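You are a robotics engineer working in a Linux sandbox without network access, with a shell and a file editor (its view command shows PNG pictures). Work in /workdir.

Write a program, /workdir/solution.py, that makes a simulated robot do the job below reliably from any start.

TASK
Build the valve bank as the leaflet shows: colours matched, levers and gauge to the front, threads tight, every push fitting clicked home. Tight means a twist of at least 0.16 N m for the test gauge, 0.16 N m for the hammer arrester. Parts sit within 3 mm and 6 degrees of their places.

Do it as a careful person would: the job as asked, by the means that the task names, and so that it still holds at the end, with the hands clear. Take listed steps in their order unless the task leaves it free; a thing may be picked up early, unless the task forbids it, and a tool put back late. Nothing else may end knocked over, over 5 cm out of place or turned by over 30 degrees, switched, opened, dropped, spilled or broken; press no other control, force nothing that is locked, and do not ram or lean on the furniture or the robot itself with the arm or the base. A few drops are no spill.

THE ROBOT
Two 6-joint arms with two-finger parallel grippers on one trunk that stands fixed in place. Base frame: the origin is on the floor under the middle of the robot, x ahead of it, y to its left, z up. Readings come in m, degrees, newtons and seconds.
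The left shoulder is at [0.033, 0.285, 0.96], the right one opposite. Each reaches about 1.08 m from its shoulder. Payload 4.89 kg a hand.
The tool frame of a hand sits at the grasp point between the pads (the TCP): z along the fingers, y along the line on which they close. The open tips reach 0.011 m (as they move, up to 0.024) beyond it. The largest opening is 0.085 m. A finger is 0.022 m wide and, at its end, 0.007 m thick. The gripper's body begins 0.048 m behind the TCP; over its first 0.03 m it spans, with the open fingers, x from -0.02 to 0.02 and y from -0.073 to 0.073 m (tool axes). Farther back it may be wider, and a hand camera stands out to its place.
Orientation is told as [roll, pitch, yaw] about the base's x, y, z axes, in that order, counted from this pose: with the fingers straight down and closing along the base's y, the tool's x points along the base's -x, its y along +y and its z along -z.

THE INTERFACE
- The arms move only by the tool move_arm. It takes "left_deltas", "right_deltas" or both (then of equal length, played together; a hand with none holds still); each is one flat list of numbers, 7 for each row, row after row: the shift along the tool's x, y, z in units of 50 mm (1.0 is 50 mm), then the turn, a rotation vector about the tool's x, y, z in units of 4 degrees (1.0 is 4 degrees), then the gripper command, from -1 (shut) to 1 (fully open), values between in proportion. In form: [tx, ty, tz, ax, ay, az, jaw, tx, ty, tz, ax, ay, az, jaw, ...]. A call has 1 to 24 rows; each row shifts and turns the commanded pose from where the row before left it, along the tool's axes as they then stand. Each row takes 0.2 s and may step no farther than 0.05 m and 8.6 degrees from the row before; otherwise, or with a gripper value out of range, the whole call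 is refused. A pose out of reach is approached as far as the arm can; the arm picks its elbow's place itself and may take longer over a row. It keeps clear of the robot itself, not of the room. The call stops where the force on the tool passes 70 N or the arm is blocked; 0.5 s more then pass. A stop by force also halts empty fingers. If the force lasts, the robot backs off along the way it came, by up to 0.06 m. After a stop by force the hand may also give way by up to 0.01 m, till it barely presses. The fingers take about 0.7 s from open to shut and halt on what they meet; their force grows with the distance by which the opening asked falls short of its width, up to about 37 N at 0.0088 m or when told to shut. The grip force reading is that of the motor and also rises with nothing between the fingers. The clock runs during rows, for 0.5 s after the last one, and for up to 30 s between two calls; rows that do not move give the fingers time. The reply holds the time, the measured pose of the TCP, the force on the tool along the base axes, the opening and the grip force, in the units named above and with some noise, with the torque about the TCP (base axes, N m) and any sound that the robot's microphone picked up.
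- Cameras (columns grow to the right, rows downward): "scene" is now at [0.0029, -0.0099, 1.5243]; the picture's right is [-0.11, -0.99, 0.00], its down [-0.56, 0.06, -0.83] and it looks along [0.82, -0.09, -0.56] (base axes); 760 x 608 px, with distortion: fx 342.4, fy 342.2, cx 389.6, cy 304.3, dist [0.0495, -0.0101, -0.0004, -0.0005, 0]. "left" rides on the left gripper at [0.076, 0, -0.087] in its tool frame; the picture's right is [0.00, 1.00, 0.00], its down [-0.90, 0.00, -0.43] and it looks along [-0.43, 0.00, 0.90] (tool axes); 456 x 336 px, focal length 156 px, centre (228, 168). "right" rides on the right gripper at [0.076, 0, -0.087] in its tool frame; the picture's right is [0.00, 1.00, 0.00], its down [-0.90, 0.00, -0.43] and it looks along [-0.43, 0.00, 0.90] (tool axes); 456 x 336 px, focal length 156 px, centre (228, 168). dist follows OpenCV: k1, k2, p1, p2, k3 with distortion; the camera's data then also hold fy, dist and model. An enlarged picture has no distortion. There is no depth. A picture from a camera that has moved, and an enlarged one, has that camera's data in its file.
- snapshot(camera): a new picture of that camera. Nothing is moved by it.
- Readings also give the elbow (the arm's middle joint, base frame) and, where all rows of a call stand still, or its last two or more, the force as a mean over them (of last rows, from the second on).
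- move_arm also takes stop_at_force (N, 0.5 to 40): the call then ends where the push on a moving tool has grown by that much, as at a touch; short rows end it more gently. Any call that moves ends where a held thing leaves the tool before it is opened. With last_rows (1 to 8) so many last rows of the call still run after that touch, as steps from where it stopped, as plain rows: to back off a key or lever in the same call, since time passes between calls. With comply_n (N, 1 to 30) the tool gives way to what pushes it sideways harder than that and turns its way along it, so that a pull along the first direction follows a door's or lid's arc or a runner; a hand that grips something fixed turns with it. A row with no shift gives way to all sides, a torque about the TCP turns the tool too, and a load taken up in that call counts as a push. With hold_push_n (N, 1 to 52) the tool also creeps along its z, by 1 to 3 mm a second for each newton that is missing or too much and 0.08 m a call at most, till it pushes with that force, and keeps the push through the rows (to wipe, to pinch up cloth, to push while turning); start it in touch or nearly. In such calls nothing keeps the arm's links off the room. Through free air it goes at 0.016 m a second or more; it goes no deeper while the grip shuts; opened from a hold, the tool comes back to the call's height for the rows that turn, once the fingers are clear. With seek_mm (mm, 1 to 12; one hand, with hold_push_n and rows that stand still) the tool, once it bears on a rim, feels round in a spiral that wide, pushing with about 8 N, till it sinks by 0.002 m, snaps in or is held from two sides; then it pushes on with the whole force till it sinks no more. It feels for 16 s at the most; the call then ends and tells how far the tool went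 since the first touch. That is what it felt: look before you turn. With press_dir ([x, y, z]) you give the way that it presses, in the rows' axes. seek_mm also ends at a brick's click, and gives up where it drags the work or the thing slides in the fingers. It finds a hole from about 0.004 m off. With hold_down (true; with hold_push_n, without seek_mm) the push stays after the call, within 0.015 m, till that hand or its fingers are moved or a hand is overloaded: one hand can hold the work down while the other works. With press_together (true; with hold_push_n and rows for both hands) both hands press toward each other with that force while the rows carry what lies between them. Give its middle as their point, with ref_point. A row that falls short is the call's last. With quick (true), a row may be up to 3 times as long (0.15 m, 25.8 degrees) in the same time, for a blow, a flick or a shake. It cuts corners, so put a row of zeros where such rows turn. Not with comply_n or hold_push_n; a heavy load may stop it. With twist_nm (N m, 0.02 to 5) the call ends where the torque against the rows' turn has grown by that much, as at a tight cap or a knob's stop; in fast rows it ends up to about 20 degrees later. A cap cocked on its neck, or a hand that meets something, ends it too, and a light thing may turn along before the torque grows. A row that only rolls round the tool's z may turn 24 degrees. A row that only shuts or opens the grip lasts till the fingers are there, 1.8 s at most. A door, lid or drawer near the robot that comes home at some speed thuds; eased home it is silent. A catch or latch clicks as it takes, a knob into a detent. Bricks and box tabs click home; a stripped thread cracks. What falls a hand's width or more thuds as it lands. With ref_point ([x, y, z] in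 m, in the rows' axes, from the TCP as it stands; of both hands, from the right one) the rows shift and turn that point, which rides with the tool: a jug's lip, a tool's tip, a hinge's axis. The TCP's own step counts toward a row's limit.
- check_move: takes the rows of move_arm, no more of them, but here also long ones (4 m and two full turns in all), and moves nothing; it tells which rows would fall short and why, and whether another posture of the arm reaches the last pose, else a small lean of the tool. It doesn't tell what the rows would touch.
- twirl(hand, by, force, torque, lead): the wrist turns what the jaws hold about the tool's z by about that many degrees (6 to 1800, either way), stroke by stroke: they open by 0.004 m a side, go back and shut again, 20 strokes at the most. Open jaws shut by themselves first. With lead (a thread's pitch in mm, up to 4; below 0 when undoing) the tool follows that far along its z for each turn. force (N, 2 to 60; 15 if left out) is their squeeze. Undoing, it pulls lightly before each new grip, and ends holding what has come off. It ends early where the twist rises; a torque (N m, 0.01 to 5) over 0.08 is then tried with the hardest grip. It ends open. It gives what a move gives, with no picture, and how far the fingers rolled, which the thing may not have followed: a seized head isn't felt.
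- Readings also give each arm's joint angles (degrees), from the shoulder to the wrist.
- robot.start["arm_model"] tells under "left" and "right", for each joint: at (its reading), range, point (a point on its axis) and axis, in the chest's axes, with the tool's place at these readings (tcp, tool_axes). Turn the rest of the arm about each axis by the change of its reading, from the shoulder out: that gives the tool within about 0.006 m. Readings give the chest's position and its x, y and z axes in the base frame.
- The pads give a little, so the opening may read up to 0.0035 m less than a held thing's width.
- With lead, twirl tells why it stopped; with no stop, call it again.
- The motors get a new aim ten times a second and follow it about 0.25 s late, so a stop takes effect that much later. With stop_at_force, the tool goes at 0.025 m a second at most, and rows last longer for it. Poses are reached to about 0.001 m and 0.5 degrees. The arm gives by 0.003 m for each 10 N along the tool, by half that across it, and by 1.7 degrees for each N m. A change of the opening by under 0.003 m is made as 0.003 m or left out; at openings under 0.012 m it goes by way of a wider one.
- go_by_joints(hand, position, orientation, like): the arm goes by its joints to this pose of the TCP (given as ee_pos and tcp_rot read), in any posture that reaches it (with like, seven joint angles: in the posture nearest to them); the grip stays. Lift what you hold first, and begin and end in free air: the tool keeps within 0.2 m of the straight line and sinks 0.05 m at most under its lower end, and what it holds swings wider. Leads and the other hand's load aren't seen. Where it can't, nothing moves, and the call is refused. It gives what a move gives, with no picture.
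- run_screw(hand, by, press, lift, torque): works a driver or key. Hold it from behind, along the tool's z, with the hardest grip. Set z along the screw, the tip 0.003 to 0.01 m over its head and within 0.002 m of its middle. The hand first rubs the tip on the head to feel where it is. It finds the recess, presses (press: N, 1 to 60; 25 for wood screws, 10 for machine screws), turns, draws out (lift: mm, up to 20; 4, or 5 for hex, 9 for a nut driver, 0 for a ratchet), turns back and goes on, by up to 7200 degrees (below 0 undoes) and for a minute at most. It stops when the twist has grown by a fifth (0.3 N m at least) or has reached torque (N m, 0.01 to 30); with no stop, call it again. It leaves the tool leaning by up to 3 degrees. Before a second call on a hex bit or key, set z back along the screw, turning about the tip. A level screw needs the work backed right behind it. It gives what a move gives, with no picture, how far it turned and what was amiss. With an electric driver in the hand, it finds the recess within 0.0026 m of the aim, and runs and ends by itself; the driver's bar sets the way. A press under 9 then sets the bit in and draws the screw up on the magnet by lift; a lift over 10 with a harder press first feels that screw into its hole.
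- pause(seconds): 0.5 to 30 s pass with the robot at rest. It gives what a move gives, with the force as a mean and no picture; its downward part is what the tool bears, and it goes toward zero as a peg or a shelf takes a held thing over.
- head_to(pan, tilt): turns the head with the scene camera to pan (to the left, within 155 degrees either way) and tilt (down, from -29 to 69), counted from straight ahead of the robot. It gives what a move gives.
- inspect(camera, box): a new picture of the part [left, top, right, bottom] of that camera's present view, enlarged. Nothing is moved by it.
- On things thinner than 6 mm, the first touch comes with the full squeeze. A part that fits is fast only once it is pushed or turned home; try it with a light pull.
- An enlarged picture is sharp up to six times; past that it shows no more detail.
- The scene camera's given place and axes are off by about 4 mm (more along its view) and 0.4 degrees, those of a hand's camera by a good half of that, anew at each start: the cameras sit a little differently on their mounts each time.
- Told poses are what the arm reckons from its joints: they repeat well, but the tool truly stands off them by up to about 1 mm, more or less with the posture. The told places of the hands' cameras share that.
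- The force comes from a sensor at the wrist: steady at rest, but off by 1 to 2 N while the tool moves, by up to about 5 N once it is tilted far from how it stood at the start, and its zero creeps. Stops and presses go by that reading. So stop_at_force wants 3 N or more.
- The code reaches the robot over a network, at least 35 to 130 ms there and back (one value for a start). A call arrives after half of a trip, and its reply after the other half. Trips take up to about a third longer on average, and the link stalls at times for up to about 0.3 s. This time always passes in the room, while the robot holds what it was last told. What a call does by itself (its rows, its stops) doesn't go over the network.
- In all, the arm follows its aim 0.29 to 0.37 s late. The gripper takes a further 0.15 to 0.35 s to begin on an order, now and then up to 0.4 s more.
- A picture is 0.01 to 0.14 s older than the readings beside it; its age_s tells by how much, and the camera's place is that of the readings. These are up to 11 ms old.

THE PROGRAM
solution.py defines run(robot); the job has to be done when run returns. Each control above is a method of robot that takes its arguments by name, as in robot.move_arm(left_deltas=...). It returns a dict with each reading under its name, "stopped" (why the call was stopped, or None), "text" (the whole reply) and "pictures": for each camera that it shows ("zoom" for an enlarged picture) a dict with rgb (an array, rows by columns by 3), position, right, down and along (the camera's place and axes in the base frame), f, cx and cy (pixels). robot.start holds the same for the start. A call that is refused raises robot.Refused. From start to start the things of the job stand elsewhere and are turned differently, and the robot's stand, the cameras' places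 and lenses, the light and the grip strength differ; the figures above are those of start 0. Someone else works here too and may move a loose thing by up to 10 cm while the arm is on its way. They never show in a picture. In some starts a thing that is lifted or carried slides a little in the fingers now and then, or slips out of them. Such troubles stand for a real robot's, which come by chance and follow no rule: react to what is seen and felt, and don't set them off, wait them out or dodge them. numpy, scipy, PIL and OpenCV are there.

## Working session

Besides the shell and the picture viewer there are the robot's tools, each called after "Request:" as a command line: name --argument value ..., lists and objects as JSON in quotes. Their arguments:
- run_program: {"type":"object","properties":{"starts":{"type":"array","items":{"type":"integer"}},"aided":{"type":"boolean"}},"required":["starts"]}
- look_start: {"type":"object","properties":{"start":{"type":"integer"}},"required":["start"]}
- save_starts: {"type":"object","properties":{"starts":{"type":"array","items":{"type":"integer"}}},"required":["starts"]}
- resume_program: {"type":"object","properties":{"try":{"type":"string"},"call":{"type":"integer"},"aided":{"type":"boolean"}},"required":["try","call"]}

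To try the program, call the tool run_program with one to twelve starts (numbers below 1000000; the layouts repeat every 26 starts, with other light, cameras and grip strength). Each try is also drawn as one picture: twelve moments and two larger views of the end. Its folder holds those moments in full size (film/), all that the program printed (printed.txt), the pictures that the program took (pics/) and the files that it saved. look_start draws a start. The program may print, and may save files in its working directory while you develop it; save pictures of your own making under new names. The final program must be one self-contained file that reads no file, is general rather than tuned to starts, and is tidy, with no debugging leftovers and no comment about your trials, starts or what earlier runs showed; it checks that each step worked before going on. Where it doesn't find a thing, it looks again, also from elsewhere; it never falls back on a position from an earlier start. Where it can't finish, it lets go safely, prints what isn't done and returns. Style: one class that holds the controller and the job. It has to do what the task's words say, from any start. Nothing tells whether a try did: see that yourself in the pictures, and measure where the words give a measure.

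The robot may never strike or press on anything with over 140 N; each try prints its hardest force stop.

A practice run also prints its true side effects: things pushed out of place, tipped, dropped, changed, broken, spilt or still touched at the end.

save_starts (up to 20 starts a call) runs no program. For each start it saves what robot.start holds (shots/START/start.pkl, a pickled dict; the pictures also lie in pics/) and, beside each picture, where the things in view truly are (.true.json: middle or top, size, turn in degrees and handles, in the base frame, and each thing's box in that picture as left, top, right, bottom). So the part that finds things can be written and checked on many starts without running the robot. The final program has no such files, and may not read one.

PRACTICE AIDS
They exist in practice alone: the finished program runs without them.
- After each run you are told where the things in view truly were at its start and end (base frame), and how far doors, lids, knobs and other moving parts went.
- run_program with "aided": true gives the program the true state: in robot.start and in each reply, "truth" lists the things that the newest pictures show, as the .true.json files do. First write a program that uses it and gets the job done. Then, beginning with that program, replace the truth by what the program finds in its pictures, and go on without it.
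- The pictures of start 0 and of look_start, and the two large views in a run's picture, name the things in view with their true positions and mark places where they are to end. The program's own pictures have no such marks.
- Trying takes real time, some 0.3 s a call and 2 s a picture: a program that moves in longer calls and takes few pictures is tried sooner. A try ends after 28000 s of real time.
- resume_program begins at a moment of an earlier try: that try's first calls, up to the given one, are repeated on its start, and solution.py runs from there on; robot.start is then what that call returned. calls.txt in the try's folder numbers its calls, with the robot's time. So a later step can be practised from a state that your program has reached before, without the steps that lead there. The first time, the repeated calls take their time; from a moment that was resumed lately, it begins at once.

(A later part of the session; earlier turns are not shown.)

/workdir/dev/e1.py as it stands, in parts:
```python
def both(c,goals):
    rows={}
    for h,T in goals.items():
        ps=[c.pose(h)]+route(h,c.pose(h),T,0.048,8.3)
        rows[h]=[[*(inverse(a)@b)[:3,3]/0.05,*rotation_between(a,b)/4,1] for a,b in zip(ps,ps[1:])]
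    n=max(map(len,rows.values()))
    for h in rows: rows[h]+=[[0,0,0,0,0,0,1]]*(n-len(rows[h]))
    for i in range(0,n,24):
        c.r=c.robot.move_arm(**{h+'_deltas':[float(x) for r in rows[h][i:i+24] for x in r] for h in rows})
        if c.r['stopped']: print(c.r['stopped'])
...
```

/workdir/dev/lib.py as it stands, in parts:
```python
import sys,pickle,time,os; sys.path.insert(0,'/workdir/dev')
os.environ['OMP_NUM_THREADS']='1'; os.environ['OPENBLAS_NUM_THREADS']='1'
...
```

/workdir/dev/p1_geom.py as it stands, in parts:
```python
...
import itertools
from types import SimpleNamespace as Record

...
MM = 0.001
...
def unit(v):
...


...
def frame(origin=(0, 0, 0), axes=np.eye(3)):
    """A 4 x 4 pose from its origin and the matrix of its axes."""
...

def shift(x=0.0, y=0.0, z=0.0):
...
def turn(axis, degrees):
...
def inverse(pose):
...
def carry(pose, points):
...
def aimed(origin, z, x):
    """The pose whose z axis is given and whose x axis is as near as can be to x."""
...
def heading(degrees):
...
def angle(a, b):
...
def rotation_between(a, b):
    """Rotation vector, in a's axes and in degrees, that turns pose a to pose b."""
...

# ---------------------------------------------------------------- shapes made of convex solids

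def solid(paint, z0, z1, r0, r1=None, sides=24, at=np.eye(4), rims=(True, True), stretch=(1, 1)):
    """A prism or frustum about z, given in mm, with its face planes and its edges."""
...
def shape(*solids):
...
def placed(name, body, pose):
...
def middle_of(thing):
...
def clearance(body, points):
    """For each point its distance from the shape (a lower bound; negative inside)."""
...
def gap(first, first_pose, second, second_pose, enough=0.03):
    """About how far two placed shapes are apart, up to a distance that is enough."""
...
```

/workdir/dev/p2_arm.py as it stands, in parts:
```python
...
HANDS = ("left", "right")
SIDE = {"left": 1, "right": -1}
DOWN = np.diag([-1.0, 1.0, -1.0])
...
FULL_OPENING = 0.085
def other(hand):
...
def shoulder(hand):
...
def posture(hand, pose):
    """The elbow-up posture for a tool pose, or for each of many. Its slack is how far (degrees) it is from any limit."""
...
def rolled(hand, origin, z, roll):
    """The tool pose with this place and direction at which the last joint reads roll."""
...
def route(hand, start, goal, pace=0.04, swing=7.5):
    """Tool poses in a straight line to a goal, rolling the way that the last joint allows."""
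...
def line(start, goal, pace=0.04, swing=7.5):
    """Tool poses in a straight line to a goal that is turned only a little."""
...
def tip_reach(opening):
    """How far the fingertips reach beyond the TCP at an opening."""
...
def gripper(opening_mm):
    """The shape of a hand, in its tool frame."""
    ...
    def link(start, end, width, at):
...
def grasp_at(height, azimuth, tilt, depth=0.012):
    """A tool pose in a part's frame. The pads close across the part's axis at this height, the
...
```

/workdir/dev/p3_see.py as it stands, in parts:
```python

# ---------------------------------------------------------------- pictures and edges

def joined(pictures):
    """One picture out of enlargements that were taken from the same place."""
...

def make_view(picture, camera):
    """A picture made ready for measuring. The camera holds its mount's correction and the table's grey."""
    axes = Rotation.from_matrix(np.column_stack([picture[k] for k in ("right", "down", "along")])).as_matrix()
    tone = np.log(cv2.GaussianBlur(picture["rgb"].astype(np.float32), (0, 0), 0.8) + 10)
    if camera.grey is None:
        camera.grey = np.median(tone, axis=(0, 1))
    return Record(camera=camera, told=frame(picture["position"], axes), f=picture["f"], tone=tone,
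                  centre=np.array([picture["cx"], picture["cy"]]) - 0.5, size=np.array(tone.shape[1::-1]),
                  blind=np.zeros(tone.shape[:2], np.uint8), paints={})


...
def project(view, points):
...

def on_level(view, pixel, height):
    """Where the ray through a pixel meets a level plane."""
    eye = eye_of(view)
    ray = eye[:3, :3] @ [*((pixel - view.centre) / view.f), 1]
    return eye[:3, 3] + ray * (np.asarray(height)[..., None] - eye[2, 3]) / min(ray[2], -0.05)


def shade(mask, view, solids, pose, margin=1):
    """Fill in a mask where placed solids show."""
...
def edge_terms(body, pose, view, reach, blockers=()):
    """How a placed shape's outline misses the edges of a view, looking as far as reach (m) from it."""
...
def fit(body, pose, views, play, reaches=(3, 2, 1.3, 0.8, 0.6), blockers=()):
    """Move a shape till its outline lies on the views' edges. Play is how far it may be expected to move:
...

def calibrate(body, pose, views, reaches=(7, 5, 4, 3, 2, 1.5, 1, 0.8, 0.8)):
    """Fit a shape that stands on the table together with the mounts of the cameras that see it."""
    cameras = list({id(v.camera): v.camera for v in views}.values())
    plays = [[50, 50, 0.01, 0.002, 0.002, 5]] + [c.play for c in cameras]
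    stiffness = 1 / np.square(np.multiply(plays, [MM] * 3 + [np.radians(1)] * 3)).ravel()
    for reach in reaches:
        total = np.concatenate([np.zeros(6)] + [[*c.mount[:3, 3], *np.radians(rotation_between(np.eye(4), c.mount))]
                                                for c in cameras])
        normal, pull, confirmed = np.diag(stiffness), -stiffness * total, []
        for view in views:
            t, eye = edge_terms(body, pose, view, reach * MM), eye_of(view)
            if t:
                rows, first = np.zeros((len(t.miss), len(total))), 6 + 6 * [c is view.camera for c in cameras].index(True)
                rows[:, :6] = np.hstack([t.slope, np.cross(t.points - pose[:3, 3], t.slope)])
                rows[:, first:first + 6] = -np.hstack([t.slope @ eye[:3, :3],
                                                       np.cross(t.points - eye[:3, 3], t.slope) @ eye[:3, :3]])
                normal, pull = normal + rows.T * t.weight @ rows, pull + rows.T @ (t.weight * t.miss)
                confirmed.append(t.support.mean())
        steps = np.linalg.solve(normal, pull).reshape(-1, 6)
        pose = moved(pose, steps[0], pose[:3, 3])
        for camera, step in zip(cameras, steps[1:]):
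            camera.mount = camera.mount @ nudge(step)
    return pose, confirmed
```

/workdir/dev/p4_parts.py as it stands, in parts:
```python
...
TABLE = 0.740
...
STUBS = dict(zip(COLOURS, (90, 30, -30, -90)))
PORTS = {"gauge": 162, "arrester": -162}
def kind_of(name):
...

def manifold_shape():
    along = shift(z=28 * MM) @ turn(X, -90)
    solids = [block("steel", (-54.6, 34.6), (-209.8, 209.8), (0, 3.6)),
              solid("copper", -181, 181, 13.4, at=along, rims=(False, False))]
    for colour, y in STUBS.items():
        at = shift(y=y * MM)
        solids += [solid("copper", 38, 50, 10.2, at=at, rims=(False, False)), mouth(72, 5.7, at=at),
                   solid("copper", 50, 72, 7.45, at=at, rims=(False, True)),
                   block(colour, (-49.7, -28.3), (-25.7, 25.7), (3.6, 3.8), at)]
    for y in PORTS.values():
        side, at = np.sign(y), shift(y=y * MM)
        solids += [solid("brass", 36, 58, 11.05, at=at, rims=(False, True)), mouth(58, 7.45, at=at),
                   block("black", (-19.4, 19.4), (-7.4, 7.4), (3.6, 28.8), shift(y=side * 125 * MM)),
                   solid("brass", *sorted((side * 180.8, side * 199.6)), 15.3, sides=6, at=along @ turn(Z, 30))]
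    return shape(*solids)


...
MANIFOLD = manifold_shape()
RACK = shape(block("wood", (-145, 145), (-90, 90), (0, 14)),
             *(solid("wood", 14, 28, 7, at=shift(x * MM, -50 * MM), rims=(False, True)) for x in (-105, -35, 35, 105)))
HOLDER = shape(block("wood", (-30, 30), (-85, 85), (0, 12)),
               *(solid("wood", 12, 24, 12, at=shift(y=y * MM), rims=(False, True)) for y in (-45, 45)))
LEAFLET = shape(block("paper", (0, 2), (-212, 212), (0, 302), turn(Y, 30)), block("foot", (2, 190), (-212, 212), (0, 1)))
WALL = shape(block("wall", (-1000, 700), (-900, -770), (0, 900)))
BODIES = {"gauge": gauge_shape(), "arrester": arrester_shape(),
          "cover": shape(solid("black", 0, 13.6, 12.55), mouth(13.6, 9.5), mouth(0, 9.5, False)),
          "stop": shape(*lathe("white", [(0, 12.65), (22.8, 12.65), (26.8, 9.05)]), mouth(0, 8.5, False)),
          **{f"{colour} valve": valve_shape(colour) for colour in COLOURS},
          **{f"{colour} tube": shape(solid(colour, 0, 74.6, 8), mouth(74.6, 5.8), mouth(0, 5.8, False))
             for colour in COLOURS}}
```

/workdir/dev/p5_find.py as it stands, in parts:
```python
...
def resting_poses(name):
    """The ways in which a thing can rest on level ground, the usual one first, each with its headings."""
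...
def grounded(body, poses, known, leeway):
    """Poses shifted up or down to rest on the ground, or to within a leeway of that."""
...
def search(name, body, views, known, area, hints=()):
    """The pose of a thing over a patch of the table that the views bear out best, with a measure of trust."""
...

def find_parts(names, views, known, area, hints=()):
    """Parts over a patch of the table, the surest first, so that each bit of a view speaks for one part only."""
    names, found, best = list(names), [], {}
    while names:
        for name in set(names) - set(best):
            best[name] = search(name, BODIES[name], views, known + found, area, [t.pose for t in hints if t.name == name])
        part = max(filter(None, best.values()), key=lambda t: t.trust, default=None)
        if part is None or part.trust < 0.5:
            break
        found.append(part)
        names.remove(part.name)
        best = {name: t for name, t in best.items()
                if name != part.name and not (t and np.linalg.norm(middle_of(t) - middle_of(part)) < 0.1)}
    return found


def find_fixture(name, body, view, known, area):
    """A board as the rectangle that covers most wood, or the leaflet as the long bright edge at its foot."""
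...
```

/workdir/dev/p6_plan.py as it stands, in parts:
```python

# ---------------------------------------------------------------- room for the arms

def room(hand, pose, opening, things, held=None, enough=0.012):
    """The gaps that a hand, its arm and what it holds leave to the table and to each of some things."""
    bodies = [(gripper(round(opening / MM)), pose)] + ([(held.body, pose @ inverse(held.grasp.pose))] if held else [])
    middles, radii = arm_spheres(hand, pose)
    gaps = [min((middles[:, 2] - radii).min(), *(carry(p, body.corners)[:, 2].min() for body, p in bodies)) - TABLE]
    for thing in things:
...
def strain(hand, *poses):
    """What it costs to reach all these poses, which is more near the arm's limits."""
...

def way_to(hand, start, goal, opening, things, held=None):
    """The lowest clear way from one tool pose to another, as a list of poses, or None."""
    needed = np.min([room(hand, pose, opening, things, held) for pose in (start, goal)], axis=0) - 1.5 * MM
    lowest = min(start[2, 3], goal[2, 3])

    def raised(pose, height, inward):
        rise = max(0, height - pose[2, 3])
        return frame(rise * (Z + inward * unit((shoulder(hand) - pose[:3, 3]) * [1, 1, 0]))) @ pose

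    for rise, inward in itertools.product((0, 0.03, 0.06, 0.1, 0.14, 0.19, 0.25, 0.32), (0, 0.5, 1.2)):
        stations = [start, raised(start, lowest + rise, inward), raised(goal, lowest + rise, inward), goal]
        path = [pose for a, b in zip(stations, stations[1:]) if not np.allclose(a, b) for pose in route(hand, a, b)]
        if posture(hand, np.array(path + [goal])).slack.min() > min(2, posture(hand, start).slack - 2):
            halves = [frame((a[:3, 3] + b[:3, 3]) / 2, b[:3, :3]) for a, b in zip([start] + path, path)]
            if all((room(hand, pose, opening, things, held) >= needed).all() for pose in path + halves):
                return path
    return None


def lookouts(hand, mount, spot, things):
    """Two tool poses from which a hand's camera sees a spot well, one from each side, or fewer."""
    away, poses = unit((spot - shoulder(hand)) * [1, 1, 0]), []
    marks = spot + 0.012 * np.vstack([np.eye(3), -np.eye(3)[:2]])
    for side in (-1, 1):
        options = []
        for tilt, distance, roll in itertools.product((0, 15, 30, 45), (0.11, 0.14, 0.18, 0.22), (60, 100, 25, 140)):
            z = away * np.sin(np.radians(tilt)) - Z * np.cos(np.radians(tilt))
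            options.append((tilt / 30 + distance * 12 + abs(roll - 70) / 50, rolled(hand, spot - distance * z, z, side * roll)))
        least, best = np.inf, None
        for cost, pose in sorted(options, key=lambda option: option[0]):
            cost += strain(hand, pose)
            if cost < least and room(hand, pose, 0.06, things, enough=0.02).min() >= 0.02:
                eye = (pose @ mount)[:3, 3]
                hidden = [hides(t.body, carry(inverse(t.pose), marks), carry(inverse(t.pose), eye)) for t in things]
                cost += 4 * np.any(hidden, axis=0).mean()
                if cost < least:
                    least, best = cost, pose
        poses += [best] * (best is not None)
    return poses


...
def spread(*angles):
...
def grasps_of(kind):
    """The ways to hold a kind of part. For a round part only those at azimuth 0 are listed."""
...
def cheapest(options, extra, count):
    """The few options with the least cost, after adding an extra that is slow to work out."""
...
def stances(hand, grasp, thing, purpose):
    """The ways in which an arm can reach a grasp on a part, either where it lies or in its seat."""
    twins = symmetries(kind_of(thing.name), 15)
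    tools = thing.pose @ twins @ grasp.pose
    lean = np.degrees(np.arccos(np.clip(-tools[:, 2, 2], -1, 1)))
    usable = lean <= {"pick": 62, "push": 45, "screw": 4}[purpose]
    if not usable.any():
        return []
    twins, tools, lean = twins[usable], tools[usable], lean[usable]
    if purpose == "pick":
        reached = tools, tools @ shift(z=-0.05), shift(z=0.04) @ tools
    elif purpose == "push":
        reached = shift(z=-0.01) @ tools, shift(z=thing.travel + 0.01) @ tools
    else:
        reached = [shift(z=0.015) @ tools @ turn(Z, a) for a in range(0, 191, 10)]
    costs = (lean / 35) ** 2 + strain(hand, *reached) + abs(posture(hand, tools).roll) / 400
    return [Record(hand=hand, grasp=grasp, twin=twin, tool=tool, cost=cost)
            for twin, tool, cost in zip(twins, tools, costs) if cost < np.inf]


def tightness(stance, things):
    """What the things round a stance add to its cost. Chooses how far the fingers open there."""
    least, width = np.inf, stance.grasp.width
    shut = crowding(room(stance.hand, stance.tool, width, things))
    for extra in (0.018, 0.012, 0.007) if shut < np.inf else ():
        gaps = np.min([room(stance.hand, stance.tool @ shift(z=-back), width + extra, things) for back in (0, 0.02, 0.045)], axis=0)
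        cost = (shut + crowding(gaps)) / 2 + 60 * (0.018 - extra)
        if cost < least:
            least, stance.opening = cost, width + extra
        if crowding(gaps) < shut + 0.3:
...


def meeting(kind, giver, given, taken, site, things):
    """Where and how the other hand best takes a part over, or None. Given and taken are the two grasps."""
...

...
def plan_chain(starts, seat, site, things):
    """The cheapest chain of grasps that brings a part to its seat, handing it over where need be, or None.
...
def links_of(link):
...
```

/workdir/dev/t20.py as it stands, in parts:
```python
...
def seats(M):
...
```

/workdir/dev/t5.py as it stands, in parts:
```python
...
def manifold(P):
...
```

```bash
cd /workdir/dev && cp -r /workdir/dev /workdir/dev_ctx3 && python3 - <<'EOF'
import re
def sub(path, old, new, count=1):
    s=open(path).read(); assert s.count(old)>=1, (path, old); open(path,'w').write(s.replace(old,new,count))

sub('p3_see.py','''def calibrate(''','''def register(view, things, blockers):
    """Shift a view's camera till the outlines of some things lie on its edges. Gives that shift as a pose."""
    total = np.zeros(3)
    for reach in (2.5, 1.6, 1, 0.7, 0.6):
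        terms = [edge_terms(t.body, t.pose, view, reach * MM, [b for b in things + blockers if b is not t]) for t in things]
        normal = np.eye(3) / MM ** 2 + sum(t.slope.T * t.weight @ t.slope for t in terms if t)
        step = np.linalg.solve(normal, -total / MM ** 2 - sum(t.slope.T @ (t.weight * t.miss) for t in terms if t))
        view.told, total = frame(step) @ view.told, total + step
    return frame(total)


def calibrate(''')

open('p4_parts.py','a').write('''

def leaflet_steps(site):
    """The steps of the job for a manifold at this pose, each a list of seats. A seat's travel is the
    way from where its part begins to go on till it is home; a cover is the one part that doesn't click."""
    def seat(name, y, home, entry, joint="push"):
        return Record(name=name, body=BODIES[name], pose=site @ shift(0, y * MM, home * MM),
                      travel=(entry - home) * MM, joint=joint, clicks=name != "cover", state="empty")

    return [[seat(name, y, 47.8, 58, "screw")] for name, y in PORTS.items()] + [
        [seat(f"{colour} valve", y, 54, 72) for colour, y in STUBS.items()],
        [seat(f"{colour} tube", y, 92, 110) for colour, y in STUBS.items()],
        [seat("cover", y, 110, 166.6) for y in STUBS.values()],
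        [seat("stop", y, 149.5, 166.6) for y in STUBS.values()]]
''')

s=open('p6_plan.py').read()
a=s.index('def way_to'); b=s.index('def lookouts')
s=s[:a]+'''def way_to(hand, start, goal, opening, things, held=None):
    """The lowest clear way from one tool pose to another, as a list of poses that rests at its corners, or None."""
    gaps = functools.partial(room, hand, opening=opening, things=things, held=held, enough=0.02)
    needed = np.minimum(gaps(start), gaps(goal)) - 1.5 * MM

    def raised(pose, rise, inward):
        lowest = pose[2, 3] - room(hand, pose, opening, [], held, np.inf)[0]
        up = max(0, max(lowest + CRUISE, min(start[2, 3], goal[2, 3])) + rise - pose[2, 3])
        return frame(up * (Z + inward * unit((shoulder(hand) - pose[:3, 3]) * [1, 1, 0]))) @ pose

    for rise, inward in itertools.product((0, 0.03, 0.06, 0.1, 0.14, 0.19, 0.25, 0.32), (0, 0.5, 1.2)):
        stations = [start, raised(start, rise, inward), raised(goal, rise, inward), goal]
        legs = [route(hand, a, b) for a, b in zip(stations, stations[1:]) if not np.allclose(a, b)]
        path = [pose for leg in legs for pose in leg + leg[-1:]] + [goal]
        if posture(hand, np.array(path)).slack.min() > min(2, posture(hand, start).slack - 2):
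            halves = [frame((a[:3, 3] + b[:3, 3]) / 2, b[:3, :3]) for a, b in zip([start] + path, path)]
            if all((gaps(pose) >= needed).all() for pose in path + halves):
                return path
    return None


'''+s[b:]
s=s.replace('''# ---------------------------------------------------------------- room for the arms
''','''# ---------------------------------------------------------------- room for the arms

CRUISE = 0.1  # the least height over the table at which a hand travels
STANDOFF = 0.045  # how far back a hand waits before it goes in to grasp
HOVER = 0.03  # how far over its seat a part is looked at

''')
s=s.replace("room(hand, pose, 0.06, things, enough=0.02)","room(hand, pose, FULL_OPENING, things, enough=0.02)")
s=s.replace('''        reached = tools, tools @ shift(z=-0.05), shift(z=0.04) @ tools
    elif purpose == "push":
        reached = shift(z=-0.01) @ tools, shift(z=thing.travel + 0.01) @ tools
    else:
        reached = [shift(z=0.015) @ tools @ turn(Z, a) for a in range(0, 191, 10)]
    costs = (lean / 35) ** 2 + strain(hand, *reached) + abs(posture(hand, tools).roll) / 400
    return [Record(hand=hand, grasp=grasp, twin=twin, tool=tool, cost=cost)
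            for twin, tool, cost in zip(twins, tools, costs) if cost < np.inf]
''','''        reached = [tools @ shift(z=-STANDOFF), shift(z=STANDOFF) @ tools]
    else:
        reached = [shift(z=thing.travel + HOVER) @ tools]
        reached += [tools @ turn(Z, a) for a in range(10, 191, 10) if purpose == "screw"]
    costs = (lean / 35) ** 2 + strain(hand, tools, *reached) + abs(posture(hand, tools).roll) / 400
    return [Record(hand=hand, grasp=grasp, twin=twin, tool=tool, cost=cost, back=-tool[:3, 2] if purpose == "pick" else Z)
            for twin, tool, cost in zip(twins, tools, costs) if cost < np.inf]


def picks_of(part):
    return [s for hand in HANDS for grasp in grasps_of(kind_of(part.name)) for s in stances(hand, grasp, part, "pick")]
''')
s=s.replace('''        gaps = np.min([room(stance.hand, stance.tool @ shift(z=-back), width + extra, things) for back in (0, 0.02, 0.045)], axis=0)
''','''        gaps = np.min([room(stance.hand, frame(stance.back * way) @ stance.tool, width + extra, things)
                       for way in (0, 0.02, STANDOFF)], axis=0)
''')
s=s.replace('''def meeting(''','''def easiest(options, things):
    """The stance that costs least among the things round it, or None."""
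    return next(iter(cheapest(options, lambda stance: tightness(stance, things), 1)), None)


def set_downs(hand, part, site, things):
    """The stances in which a held part comes to rest on the freest spots in front of the manifold."""
    spots = carry(site, [(x, y, 0) for x in (-0.14, -0.12) for y in np.arange(-0.45, 0.45, 0.03)])
    free = np.min([clearance(t.body, carry(inverse(t.pose), spots + 0.01 * Z)) for t in things], axis=0)
    costs = 60 * np.maximum(0, 0.07 - free) + 4 * abs(spots[:, 1] - 0.08 * SIDE[hand])
    steady = [(rest, headings) for rest, headings in resting_poses(part.name) if part.name not in PORTS or rest[2, 2] < 0.1]
    options = []
    for spot, (rank, (rest, headings)) in itertools.product(np.argsort(costs)[:3], enumerate(steady)):
        poses = np.array([frame(spots[spot]) @ turn(Z, h) @ frame(-carry(rest, part.body.middle)) @ rest for h in headings])
        for pose in grounded(part.body, poses, [], 0):
            for stance in stances(hand, part.grasp, placed(part.name, part.body, pose), "pick"):
                stance.cost += costs[spot] + 3 * rank + 2 * pose[0, 2]
                stance.tool = shift(z=MM) @ stance.tool
                options.append(stance)
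    return options


def meeting(''')
open('p6_plan.py','w').write(s)
EOF
cat > p7_robot.py <<'EOF'


# ---------------------------------------------------------------- the robot and its job

PARTS = [seat.name for step in leaflet_steps(np.eye(4)) for seat in step]
CAMERA_PLAY = {"scene": [4, 4, 6, 0.4, 0.4, 0.4], **dict.fromkeys(HANDS, [2.5, 2.5, 3, 0.25, 0.25, 0.25])}
GIVE = 0.3 * MM  # how far the arm yields to a newton along the tool


class Trouble(Exception):
    """A step did not turn out as it should."""


class ValveBank:
    """Drives the robot and builds the valve bank."""

    def __init__(self, robot):
        self.robot, self.readings, self.snapped = robot, robot.start, False
        self.opening, self.held = dict.fromkeys(HANDS, FULL_OPENING), dict.fromkeys(HANDS)
        self.cameras = {name: Record(mount=np.eye(4), grey=None, play=CAMERA_PLAY[name], wide=picture)
                        for name, picture in robot.start["pictures"].items()}
        for hand in HANDS:
            self.cameras[hand].place = inverse(self.pose(hand)) @ told_pose(self.cameras[hand].wide)
        self.site, self.steps = None, []
        self.fixtures, self.loose, self.last_seen, self.shifted = [], [], {}, set()

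    # -------- readings

    def pose(self, hand):
        axes = Rotation.from_euler("xyz", self.readings[f"{hand}_tcp_rot"], degrees=True).as_matrix()
        return frame(self.readings[f"{hand}_ee_pos"], axes @ DOWN)

    def force(self, hand):
        return np.array(self.readings.get(f"{hand}_mean force", self.readings[f"{hand}_force"]))

    def twist(self, hand):
        return self.readings[f"{hand}_moment"][2]

    def width(self, hand):
        return self.readings[f"{hand}_gripper_width"]

    # -------- what is where

    def built(self):
        return [seat for step in self.steps for seat in step if seat.state != "empty"]

    def in_hand(self, hand):
        part = self.held[hand]
        return [placed(part.name, part.body, self.pose(hand) @ inverse(part.grasp.pose))] if part else []

    def standing(self, but=None):
        """Everything that stands on the table."""
        return [thing for thing in self.fixtures + self.built() + self.loose if thing is not but]

    def obstacles(self, hand, but=None):
        """Everything that a hand has to keep clear of."""
        partner = other(hand)
        arm = placed(partner, gripper(round(self.width(partner) / MM)), self.pose(partner))
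        return self.standing(but) + [arm] + self.in_hand(partner)

    def missing(self):
        """The names of the parts whose whereabouts are unknown."""
        known = Counter(part.name for part in self.built() + self.loose + list(filter(None, self.held.values())))
        return list((Counter(PARTS) - known).elements())

    # -------- moving

    def call(self, control, **arguments):
        try:
            self.readings = getattr(self.robot, control)(**arguments)
        except self.robot.Refused as refusal:
            raise Trouble(f"{control} was refused: {refusal}") from refusal
        self.snapped |= any(sound in str(self.readings.get("heard")) for sound in ("snap", "click"))
        for hand, part in self.held.items():
            if part and self.width(hand) < 5 * MM:
                self.last_seen[part.name] = middle_of(self.in_hand(hand)[0])
                self.held[hand] = None
                raise Trouble(f"the {part.name} slipped out of the fingers")

    def play(self, paths, **options):
        """Move each hand through its list of poses. Gives the reason if the move was stopped."""
        count, rows = max(map(len, paths.values())), {}
        for hand, path in paths.items():
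            poses = [self.pose(hand)] + path + path[-1:] * (count - len(path))
            jaw = 2 * min(1, self.opening[hand] / FULL_OPENING) - 1
            rows[f"{hand}_deltas"] = [[*(inverse(a) @ b)[:3, 3] / 0.05, *rotation_between(a, b) / 4, jaw]
                                      for a, b in zip(poses, poses[1:])]
        for first in range(0, count, 24):
            self.call("move_arm", **{key: np.ravel(r[first:first + 24]).tolist() for key, r in rows.items()}, **options)
            if self.readings["stopped"]:
                return self.readings["stopped"]
        return None

    def glide(self, hand, goal, pace=0.02, **options):
        """Move a hand in a straight line. Gives the reason if the move was stopped."""
        return self.play({hand: line(self.pose(hand), goal, pace)}, **options)

    def settle(self, hand, goal, reach=0.02):
        """Bring a hand to a near pose, exactly so for the point that lies reach beyond its TCP."""
        for _ in range(4):
            if self.play({hand: line(self.pose(hand), goal, 0.015) + [goal]}):
                raise Trouble(f"the {hand} hand was stopped near its goal")
            miss = carry(self.pose(hand), reach * Z) - carry(goal, reach * Z)
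            if np.linalg.norm(miss) < 0.45 * MM and np.linalg.norm(rotation_between(self.pose(hand), goal)) < 0.6:
                return

    def travel(self, hand, goal, opening=FULL_OPENING):
        """Move a hand to a far pose, round whatever is in the way. Empty fingers take this opening."""
        part = self.held[hand]
        if not part:
            self.opening[hand] = opening
        span = self.width(hand) if part else opening
        path = way_to(hand, self.pose(hand), goal, span, self.obstacles(hand), part)
        if path is None:
            raise Trouble(f"the {hand} hand has no clear way")
        if self.play({hand: path}):
            raise Trouble(f"the {hand} hand was stopped on its way")

    def park(self, *hands):
        """Take hands out of the way of each other and of the head's view."""
        for hand in hands:
            goal = frame((0.45, 0.41 * SIDE[hand], 1.3), DOWN)
            if np.linalg.norm(self.pose(hand)[:3, 3] - goal[:3, 3]) > 0.03:
                self.travel(hand, goal)

    def set_fingers(self, hand, opening):
        self.opening[hand] = opening
        self.play({hand: [self.pose(hand)]})

    def let_go(self, hand, opening, back):
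        """Open the fingers and draw the hand back."""
        self.held[hand] = None
        self.set_fingers(hand, opening)
        if self.glide(hand, frame(back) @ self.pose(hand)):
            raise Trouble(f"the {hand} hand was stopped as it drew back")

    # -------- looking

    def enlargement(self, name, spot, radius):
        """A picture of one camera that shows this far to either side of a spot."""
        wide = self.cameras[name].wide
        eye = self.pose(name) @ self.cameras[name].place if name in HANDS else told_pose(wide)
        x, y, z = carry(inverse(eye), spot)
        size = np.array(wide["rgb"].shape[1::-1])
        half = size / 2 * np.clip(2 * wide["f"] * radius / z / size[0], 1 / 6, 1)
        middle = np.clip([wide["cx"] + wide["f"] * x / z, wide["cy"] + wide["f"] * y / z], half, size - half)
        box = np.round([*middle - half, *middle + half]).astype(int).tolist()
        return self.robot.inspect(camera=name, box=box)["pictures"]["zoom"]

    def glance(self, name, spot, radius):
        """A view round a spot, blind where the robot itself shows."""
        view = make_view(self.enlargement(name, spot, radius), self.cameras[name])
        for hand in HANDS:
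            shade(view.blind, view, gripper(round(self.width(hand) / MM)).solids, self.pose(hand), 3)
        return view

    def overview(self, pan=0, tilt=42):
        """The head's view of the whole table, with both hands parked."""
        self.park(*HANDS)
        self.call("head_to", pan=pan, tilt=tilt)
        self.cameras["scene"].wide = self.robot.snapshot(camera="scene")["pictures"]["scene"]
        tiles = [self.enlargement("scene", (0.815, y, 0.76), 0.29) for y in (0.44, 0.09, -0.24, -0.56)]
        return make_view(joined(tiles), self.cameras["scene"])

    def worktop(self):
        """The corners of the part of the table on which things may be."""
        return carry(self.site, [(x, y, 0) for x in (-0.197, 0.42) for y in (-0.592, 0.592)])

    def find_manifold(self):
        """Find the manifold and, by it, how each camera sits on its mount. Gives the head's view."""
        ahead = np.array([(x, y, TABLE) for x in (0.6, 1.1) for y in (-0.6, 0.6)])
        for pan, tilt in ((0, 42), (8, 38), (-8, 46)):
            overview = self.overview(pan, tilt)
            rough = search("manifold", MANIFOLD, [overview], [], ahead)
            if rough and rough.trust > 0.5:
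                break
        else:
            raise Trouble("the manifold was not found")
        views = []
        for roll, height in ((-110, 0.19), (0, 0.16), (110, 0.19)):
            goals = {h: rolled(h, carry(rough.pose, (-0.01, 0.15 * SIDE[h], height)), -Z, roll) for h in HANDS}
            if self.play({h: route(h, self.pose(h), goals[h]) + [goals[h]] * 2 for h in HANDS}):
                raise Trouble("the hands were stopped over the manifold")
            views += [self.glance(h, carry(rough.pose, (-0.01, 0.12 * SIDE[h], 0.03)), 0.18) for h in HANDS]
        guesses = [shift(x * MM, y * MM) @ rough.pose for x, y in itertools.product((-16, -8, 0, 8, 16), repeat=2)]
        pose = max((fit(MANIFOLD, g, views, [20, 20, 0.01, 0.01, 0.01, 3], (6, 4, 3)) for g in guesses), key=lambda f: f[1])[0]
        pose, _ = calibrate(MANIFOLD, pose, views, (7, 6, 5, 4, 3, 2, 1.5))
        overview.camera.mount = inverse(overview.told) @ pose @ inverse(rough.pose) @ overview.told
        self.site, confirmed = calibrate(MANIFOLD, pose, [overview] + views, (3, 2, 2, 1.5, 1, 0.8))
        if np.median(confirmed) < 0.4:
            raise Trouble("the cameras don't agree on the manifold")
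        bare = carry(self.site, [(x, y, 0) for x in (-0.16, -0.13, -0.1, -0.08, 0.09, 0.11) for y in np.arange(-0.45, 0.2, 0.01)])
        for camera in self.cameras.values():
            camera.grey = np.median(np.vstack([tones_at(v, bare) for v in [overview] + views if v.camera is camera]), axis=0)
        overview.paints = {}
        return overview

    def survey(self, view):
        """Note the boards and the leaflet, and add the missing parts that the head's view shows. Gives those parts."""
        self.fixtures = [placed("manifold", MANIFOLD, self.site), placed("wall", WALL, self.site)]
        for name, body in (("rack", RACK), ("holder", HOLDER), ("leaflet", LEAFLET)):
            self.fixtures += filter(None, [find_fixture(name, body, view, self.fixtures + self.built(), self.worktop())])
        found = find_parts(self.missing(), [view], self.standing(), self.worktop())
        self.loose += found
        return found

    def examine(self, spot, radius=0.07):
        """Look at a patch of the table from two sides and take stock of the parts on it."""
        hands = sorted(HANDS, key=lambda h: np.linalg.norm(shoulder(h) - spot))
        plans = ((h, lookouts(h, self.cameras[h].place, spot, self.standing())) for h in hands)
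        hand, poses = next(((h, poses) for h, poses in plans if len(poses) == 2), (None, None))
        if hand is None:
            return
        self.park(other(hand))
        views = []
        for pose in poses[::1 if posture(hand, self.pose(hand)).roll < 0 else -1]:
            self.travel(hand, pose)
            views.append(self.glance(hand, spot, radius + 0.025))

        def apart(part):
            return np.linalg.norm((middle_of(part) - spot)[:2])

        expected = [part for part in self.loose if apart(part) < radius]
        self.loose = [part for part in self.loose if apart(part) >= radius]
        patch = np.array([[*spot[:2], TABLE] + radius * heading(a) for a in range(0, 360, 45)])
        found = find_parts(self.missing(), views, self.standing(), patch, expected, least=0.7)
        self.loose += found
        for part in expected:
            self.last_seen[part.name] = middle_of(part)
            free = all(gap(part.body, part.pose, t.body, t.pose) > -2 * MM for t in found)
            if apart(part) > radius / 2 and free and part.name in self.missing():
                self.loose.append(part)

    def find_missing(self):
        """Search for the missing parts with the head, and then patch by patch with the hands' cameras."""
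        for part in self.survey(self.overview()):
            self.examine(middle_of(part))
        spots = list(carry(self.site, [(x, y, 0.02) for x in (-0.1, 0.06, 0.22) for y in np.linspace(-0.5, 0.5, 7)]))
        rack = next((middle_of(t) for t in self.fixtures if t.name == "rack"), self.site[:3, 3])
        while spots and self.missing():
            likely = self.last_seen.get(self.missing()[0], rack)
            spots.sort(key=lambda spot: np.linalg.norm(spot - likely))
            self.examine(spots.pop(0), 0.115)

    def locate(self, name):
        """A loose part of this name, freshly seen from close by."""
        for _ in range(4):
            if not any(part.name == name for part in self.loose):
                self.find_missing()
            spot = next((middle_of(part) for part in self.loose if part.name == name), None)
            if spot is None:
                break
            self.examine(spot)
            for part in self.loose:
                if part.name == name and np.linalg.norm(middle_of(part) - spot) < 0.035:
                    return part
            if self.missing():
                self.find_missing()
        raise Trouble(f"the {name} was not found")

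    def look_at_held(self, hand, view):
        """Measure how a part sits in the fingers, where it may have slid or turned."""
        part, tool = self.held[hand], self.pose(hand)
        pads, fits = tip_reach(self.width(hand)) - 0.01, []
        for x, z, pitch in itertools.product((0, -4, 4, -8, 8), (0, -4, 4, 8), (0, -10, 10)):
            guess = tool @ shift(x * MM, 0, pads + z * MM) @ turn(Y, pitch) @ shift(z=-pads) @ inverse(part.grasp.pose)
            pose, confirmed = fit(part.body, guess, [view], [2, 2, 2, 4, 4, 4], (3, 2, 1.3, 0.8))
            fits.append((confirmed - 0.003 * (abs(x) + abs(z) + abs(pitch)), confirmed, pose))
        _, confirmed, pose = max(fits, key=lambda f: f[0])
        if confirmed > 0.35:
            part.grasp.pose = inverse(pose) @ tool
        return confirmed > 0.35

    def look_at_bank(self, hand, spot, but=None):
        """Views of a spot on the bank by a hand and by the head, made to agree on where the bank is.
        Also gives the shift from where the hand is told to be to where it stands against the bank."""
        views = [self.glance(hand, spot, 0.075), self.glance("scene", spot, 0.1)]
        if self.held[hand] and not self.look_at_held(hand, views[0]):
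            self.put_aside(hand)
            raise Trouble("the part in the hand could not be made out")
        bank = self.fixtures[:1] + [seat for seat in self.built() if seat is not but]
        shifts = [register(view, bank, self.in_hand(hand) + [but] * bool(but)) for view in views]
        return views, shifts[0]

    # -------- taking, passing on and laying down

    def take(self, hand, part, grasp, goal):
        """Go in from the standoff and shut the fingers on a part."""
        self.settle(hand, goal @ shift(z=-STANDOFF + 0.01))
        self.glide(hand, goal, stop_at_force=5)
        if (inverse(goal) @ self.pose(hand))[2, 3] < -2 * MM:
            self.glide(hand, goal @ shift(z=-STANDOFF))
            raise Trouble(f"the fingers met something at the {part.name}")
        self.glide(hand, goal)
        opening = self.opening[hand]
        self.set_fingers(hand, 0)
        if abs(self.width(hand) - grasp.width) > 4 * MM:
            self.let_go(hand, opening, -STANDOFF * goal[:3, 2])
            raise Trouble(f"the fingers did not shut properly on the {part.name}")
        self.held[hand] = Record(name=part.name, body=part.body, grasp=Record(pose=grasp.pose, width=grasp.width, cost=0))

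    def pick(self, stance, part):
        hand = stance.hand
        self.park(other(hand))
        self.travel(hand, stance.tool @ shift(z=-STANDOFF), stance.opening)
        view = self.glance(hand, middle_of(part), 0.06)
        part.pose, confirmed = fit(part.body, part.pose, [view], [2, 2, 0.4, 0.5, 0.5, 2], blockers=self.standing(part))
        if confirmed < 0.4:
            raise Trouble(f"the {part.name} is no longer where it was")
        self.take(hand, part, stance.grasp, part.pose @ stance.twin @ stance.grasp.pose)
        self.loose = [thing for thing in self.loose if thing is not part]
        if self.glide(hand, shift(z=STANDOFF) @ self.pose(hand), 0.01):
            raise Trouble(f"the {part.name} did not come up freely")

    def hand_over(self, link):
        """Pass the held part to the hand and grasp of a link."""
        taker, giver, place = link.hand, link.before.hand, link.meeting.place
        part = self.held[giver]
        self.park(taker)
        self.travel(giver, place.tool)
        planned = part.grasp.pose
        if not self.look_at_held(giver, self.glance(giver, middle_of(self.in_hand(giver)[0]), 0.06)):
            self.put_aside(giver)
            raise Trouble("the part in the hand could not be made out")
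        if differ(planned, part.grasp.pose, 2.5 * MM, 5):
            return
        self.travel(taker, place.taker @ shift(z=-STANDOFF), link.grasp.width + 0.014)
        thing = self.in_hand(giver)[0]
        pose, confirmed = fit(part.body, thing.pose, [self.glance(taker, middle_of(thing), 0.06)], [1.5, 1.5, 1.5, 1, 1, 1])
        self.take(taker, part, link.grasp, (pose if confirmed > 0.4 else thing.pose) @ link.meeting.twin @ link.grasp.pose)
        self.let_go(giver, part.grasp.width + 0.014, -0.06 * self.pose(giver)[:3, 2])

    def put_aside(self, hand):
        """Lay the held part down on a free spot in front of the manifold."""
        part = self.held[hand]
        options = set_downs(hand, part, self.site, self.standing())
        stance = easiest(options, self.standing())
        if stance is None:
            stance = Record(tool=rolled(hand, carry(self.site, (-0.12, 0, 0.07)), -Z, 0), opening=FULL_OPENING, back=Z)
        self.park(other(hand))
        self.travel(hand, shift(z=HOVER) @ stance.tool)
        self.glide(hand, shift(z=-0.05) @ stance.tool, stop_at_force=4)
        self.loose += self.in_hand(hand)
        self.let_go(hand, stance.opening, STANDOFF * stance.back)

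    def move_aside(self, part):
        """Take a part from where it is to a free spot, if it can be picked up. Tells whether it could."""
        stance = easiest(picks_of(part), self.standing(part))
        if stance:
            self.pick(stance, part)
            self.put_aside(stance.hand)
        return stance is not None

    def fetch_early(self):
        """Bring forward the small parts that would be hard to get at once the bank stands before them."""
        bank = self.fixtures + [seat for step in self.steps[:4] for seat in step]
        for spot in [middle_of(part) for part in self.loose if part.name in ("cover", "stop")
                     and getattr(easiest(picks_of(part), bank), "cost", np.inf) > 2.5]:
            self.examine(spot)
            for part in [t for t in self.loose if t.name in ("cover", "stop") and np.linalg.norm(middle_of(t) - spot) < 0.02]:
                self.move_aside(part)

    def fetch(self, seat):
        """Pick a part up for a seat, or else make that possible by moving it or its nearest neighbour."""
        part = self.locate(seat.name)
        links = links_of(plan_chain(picks_of(part), seat, self.site[:3, 3], self.standing(part)))
        roundabout = len(links) > 1 and part.pose[2, 2] > 0.9 and seat.joint == "push" and id(seat) not in self.shifted
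        if links and not roundabout:
            return self.pick(links[0].pick, part)
        self.shifted.add(id(seat))
        near = [t for t in self.loose if gap(t.body, t.pose, part.body, part.pose) < 0.03]
        if not any(map(self.move_aside, sorted(near, key=lambda t: np.linalg.norm(middle_of(t) - middle_of(part))))):
            raise Trouble(f"the {seat.name} can't be picked up")

    # -------- fitting

    def mount(self, stance, seat):
        """Bring the held part over its seat, line it up by sight and put it in."""
        hand, part = stance.hand, self.held[stance.hand]
        planned = part.grasp.pose = stance.twin @ part.grasp.pose
        self.park(other(hand))
        self.travel(hand, shift(z=seat.travel + HOVER) @ stance.tool)
        views, offset = self.look_at_bank(hand, carry(seat.pose, (seat.travel + HOVER / 2) * Z))
        if differ(planned, part.grasp.pose, 3 * MM, 4):
            return
        pose, _ = fit(part.body, offset @ self.in_hand(hand)[0].pose, views, [1, 1, 1, 1.5, 1.5, 3], (1.5, 1, 0.7, 0.6))
        part.grasp.pose = inverse(pose) @ self.pose(hand)
        home = seat.pose @ part.grasp.pose
        self.settle(hand, shift(z=seat.travel + 2.5 * MM) @ home, -part.grasp.pose[2, 3] / home[2, 2])
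        rest = self.force(hand)
        self.snapped = False
        self.glide(hand, shift(z=-2 * MM) @ home, 0.004, stop_at_force=4)
        if self.pose(hand)[2, 3] - home[2, 3] > seat.travel - 3 * MM:
            self.glide(hand, shift(z=seat.travel + HOVER) @ home)
            raise Trouble(f"the {seat.name} landed on the rim of its seat")
        if seat.joint == "screw":
            self.screw_in(hand, seat, home)
        else:
            self.push_in(hand, home, rest, 45 if seat.clicks else 8)
        seat.state, seat.fast = "set", self.snapped or not seat.clicks or seat.joint == "screw"
        self.let_go(hand, stance.opening, (seat.travel + HOVER) * Z)

    def push_in(self, hand, home, rest, limit):
        """Push down in small steps, yielding sideways, till something snaps, the fingers slide or the force is at its limit."""
        for _ in range(24):
            load, left = self.force(hand) - rest, self.pose(hand)[2, 3] - home[2, 3]
            if self.snapped and left < 2 * MM or left < -3 * MM or load[2] > limit:
                break
            self.play({hand: [frame([*load[:2] * GIVE / 3, -1.6 * MM]) @ self.pose(hand)]})
        self.glide(hand, shift(z=max(0, self.force(hand)[2] - rest[2] - 2) * GIVE) @ self.pose(hand))

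    def screw_in(self, hand, seat, home):
        """Turn a part in by half turns till the twist rises, then in small steps till it is tight."""
        def wound(tool, degrees):
            return seat.pose @ turn(Z, -degrees) @ inverse(seat.pose) @ tool

        start = aimed([*seat.pose[:2, 3], home[2, 3] + 2 * MM], -Z, home[:3, 0])
        rest, turned, tightening = self.twist(hand), 0, 0
        for _ in range(60):
            if turned > (188 if tightening else 90):
                part, self.held[hand] = self.held[hand], None
                self.set_fingers(hand, 2 * part.body.half[1] + 0.022)
                self.play({hand: [self.pose(hand) @ turn(Z, -a) for a in np.linspace(20, 180, 9)]})
                turned = turned - 180 if tightening else 0
                self.settle(hand, wound(start, turned))
                self.set_fingers(hand, 0)
                self.held[hand] = part
            if tightening:
                self.play({hand: [wound(self.pose(hand), 2)]})
                tightening += 1
                if self.twist(hand) - rest > 0.4 or tightening > 24:
                    break
            else:
                stroke = [wound(self.pose(hand), a) for a in np.linspace(0, 180, 23)[1:]]
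                tightening = int(bool(self.play({hand: stroke}, hold_push_n=4, twist_nm=0.12)))
            turned = (rotation_between(start, self.pose(hand))[2] + 45) % 360 - 45
        if self.twist(hand) - rest < 0.2:
            raise Trouble(f"the {seat.name} did not come tight")

    def press(self, seat):
        """Push a part home from above with the fingertips."""
        top, opening = seat.body.corners[:, 2].max(), 0.012 if kind_of(seat.name) == "valve" else 0
        grasps = [Record(pose=grasp_at(top, azimuth, tilt, tip_reach(opening)), width=opening)
                  for azimuth in range(0, 360, 30) for tilt in spread(0, 8, 16)]
        options = [s for hand in HANDS for grasp in grasps for s in stances(hand, grasp, seat, "push")]
        for stance in options:
            stance.cost += angle(stance.tool[:3, 2], -Z) / 4
        stance = easiest(options, self.standing(seat))
        if stance is None:
            raise Trouble(f"no hand can press on the {seat.name}")
        hand = stance.hand
        self.park(other(hand))
        self.travel(hand, shift(z=seat.travel + 0.01) @ stance.tool, opening)
        self.settle(hand, shift(z=seat.travel) @ stance.tool)
        rest, self.snapped = self.force(hand), False
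        self.glide(hand, shift(z=-4 * MM) @ stance.tool, 0.004, stop_at_force=4)
        self.push_in(hand, stance.tool, rest, 55)
        seat.fast = True
        self.let_go(hand, opening, STANDOFF * Z)
        self.set_fingers(hand, FULL_OPENING)

    def check(self, seat):
        """See whether a part sits home in its seat, and press it in if it doesn't yet."""
        hand = min(HANDS, key=lambda h: np.linalg.norm(self.pose(h)[:3, 3] - seat.pose[:3, 3]))
        views, _ = self.look_at_bank(hand, middle_of(seat), seat)
        guesses = [shift(z=rise) @ seat.pose for rise in np.arange(0, min(seat.travel, 0.02), 2.5 * MM)]
        pose, confirmed = max((fit(seat.body, g, views, [1, 1, 2, 2, 2, 8], blockers=self.standing(seat)) for g in guesses),
                              key=lambda f: f[1])
        if confirmed < 0.3:
            seat.state = "empty"
            raise Trouble(f"the {seat.name} is not on its seat")
        if seat.joint == "push" and seat.clicks and (not seat.fast or pose[2, 3] - seat.pose[2, 3] > 1.2 * MM):
            return self.press(seat)
        if differ(seat.pose, pose, 2.5 * MM, 5):
            raise Trouble(f"the {seat.name} sits askew")
        seat.state = "done"

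    # -------- the job

    def advance(self, seat):
        """Do the next thing that brings a seat nearer to being filled."""
        hand = next((h for h in HANDS if self.held[h]), None)
        if seat.state == "set":
            return self.check(seat)
        if hand is None:
            return self.fetch(seat)
        holding = Record(hand=hand, grasp=self.held[hand].grasp, cost=0)
        wanted = self.held[hand].name == seat.name
        links = links_of(plan_chain([holding], seat, self.site[:3, 3], self.standing())) if wanted else []
        if not links:
            self.put_aside(hand)
        elif len(links) > 1:
            self.hand_over(links[1])
        else:
            self.mount(links[0].stance, seat)

    def complete(self, step):
        """Fill the seats of a step, beginning with parts that stand upright. A seat that gives trouble waits its turn."""
        upright = {part.name for part in self.loose if part.pose[2, 2] > 0.9}
        queue = sorted(step, key=lambda seat: seat.name not in upright)
        for _ in range(20 + 10 * len(step)):
            queue = [seat for seat in queue if seat.state != "done"]
            if not queue:
                return
            try:
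                self.advance(queue[0])
            except Trouble as trouble:
                print(f"Trying again, as {trouble}.")
                if queue[0].state == "empty" and not any(self.held.values()):
                    queue.append(queue.pop(0))
        raise Trouble(f"the {queue[0].name} could not be fitted")

    def build(self):
        try:
            overview = self.find_manifold()
            self.steps = leaflet_steps(self.site)
            self.survey(overview)
            if self.missing():
                self.find_missing()
            self.fetch_early()
            for step in self.steps:
                self.complete(step)
        except Trouble as trouble:
            print(f"Giving up, as {trouble}.")
        self.withdraw()
        undone = [seat.name for step in self.steps for seat in step if seat.state != "done"] if self.steps else PARTS
        print(f"Not done: {', '.join(undone)}." if undone else "The valve bank is built.")

    def withdraw(self):
        """Lay down whatever is still held and take the hands away."""
        for hand in HANDS:
            try:
                if self.held[hand]:
                    self.put_aside(hand)
                self.park(hand)
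            except Trouble as trouble:
                print(f"The {hand} hand could not withdraw, as {trouble}.")


def run(robot):
    ValveBank(robot).build()
EOF
python3 - <<'EOF'
def sub(path, old, new, count=1):
    s=open(path).read(); assert s.count(old)>=1, (path, old); open(path,'w').write(s.replace(old,new,count))
import os; os.chdir('/workdir/dev')
sub('p1_geom.py','from types import','from collections import Counter\nfrom types import')
sub('p1_geom.py','''

# ---------------------------------------------------------------- shapes''','''

def differ(a, b, distance, degrees):
    """Whether two poses are farther apart than a distance or an angle."""
    return np.linalg.norm(a[:3, 3] - b[:3, 3]) > distance or np.linalg.norm(rotation_between(a, b)) > degrees


# ---------------------------------------------------------------- shapes''')
sub('p3_see.py','''def make_view(picture, camera):''','''def told_pose(picture):
    axes = Rotation.from_matrix(np.column_stack([picture[key] for key in ("right", "down", "along")]))
    return frame(picture["position"], axes.as_matrix())


def make_view(picture, camera):''')
sub('p3_see.py','''    axes = Rotation.from_matrix(np.column_stack([picture[k] for k in ("right", "down", "along")])).as_matrix()
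''','')
sub('p3_see.py','told=frame(picture["position"], axes)','told=told_pose(picture)')
sub('p3_see.py','''def on_level(''','''def tones_at(view, points):
    """The tones of a view at those of some points that it shows."""
    spots = project(view, points).round().astype(int)
    u, v = spots[((spots >= 0) & (spots < view.size)).all(1)].T
    return view.tone[v, u][view.blind[v, u] == 0]


def on_level(''')
sub('p5_find.py','def find_parts(names, views, known, area, hints=()):','def find_parts(names, views, known, area, hints=(), least=0.5):')
sub('p5_find.py','part.trust < 0.5:','part.trust < least:')
sub('p5_find.py','for name in set(names) - set(best):','for name in sorted(set(names) - set(best)):')
EOF
```

```text
(no output)
```

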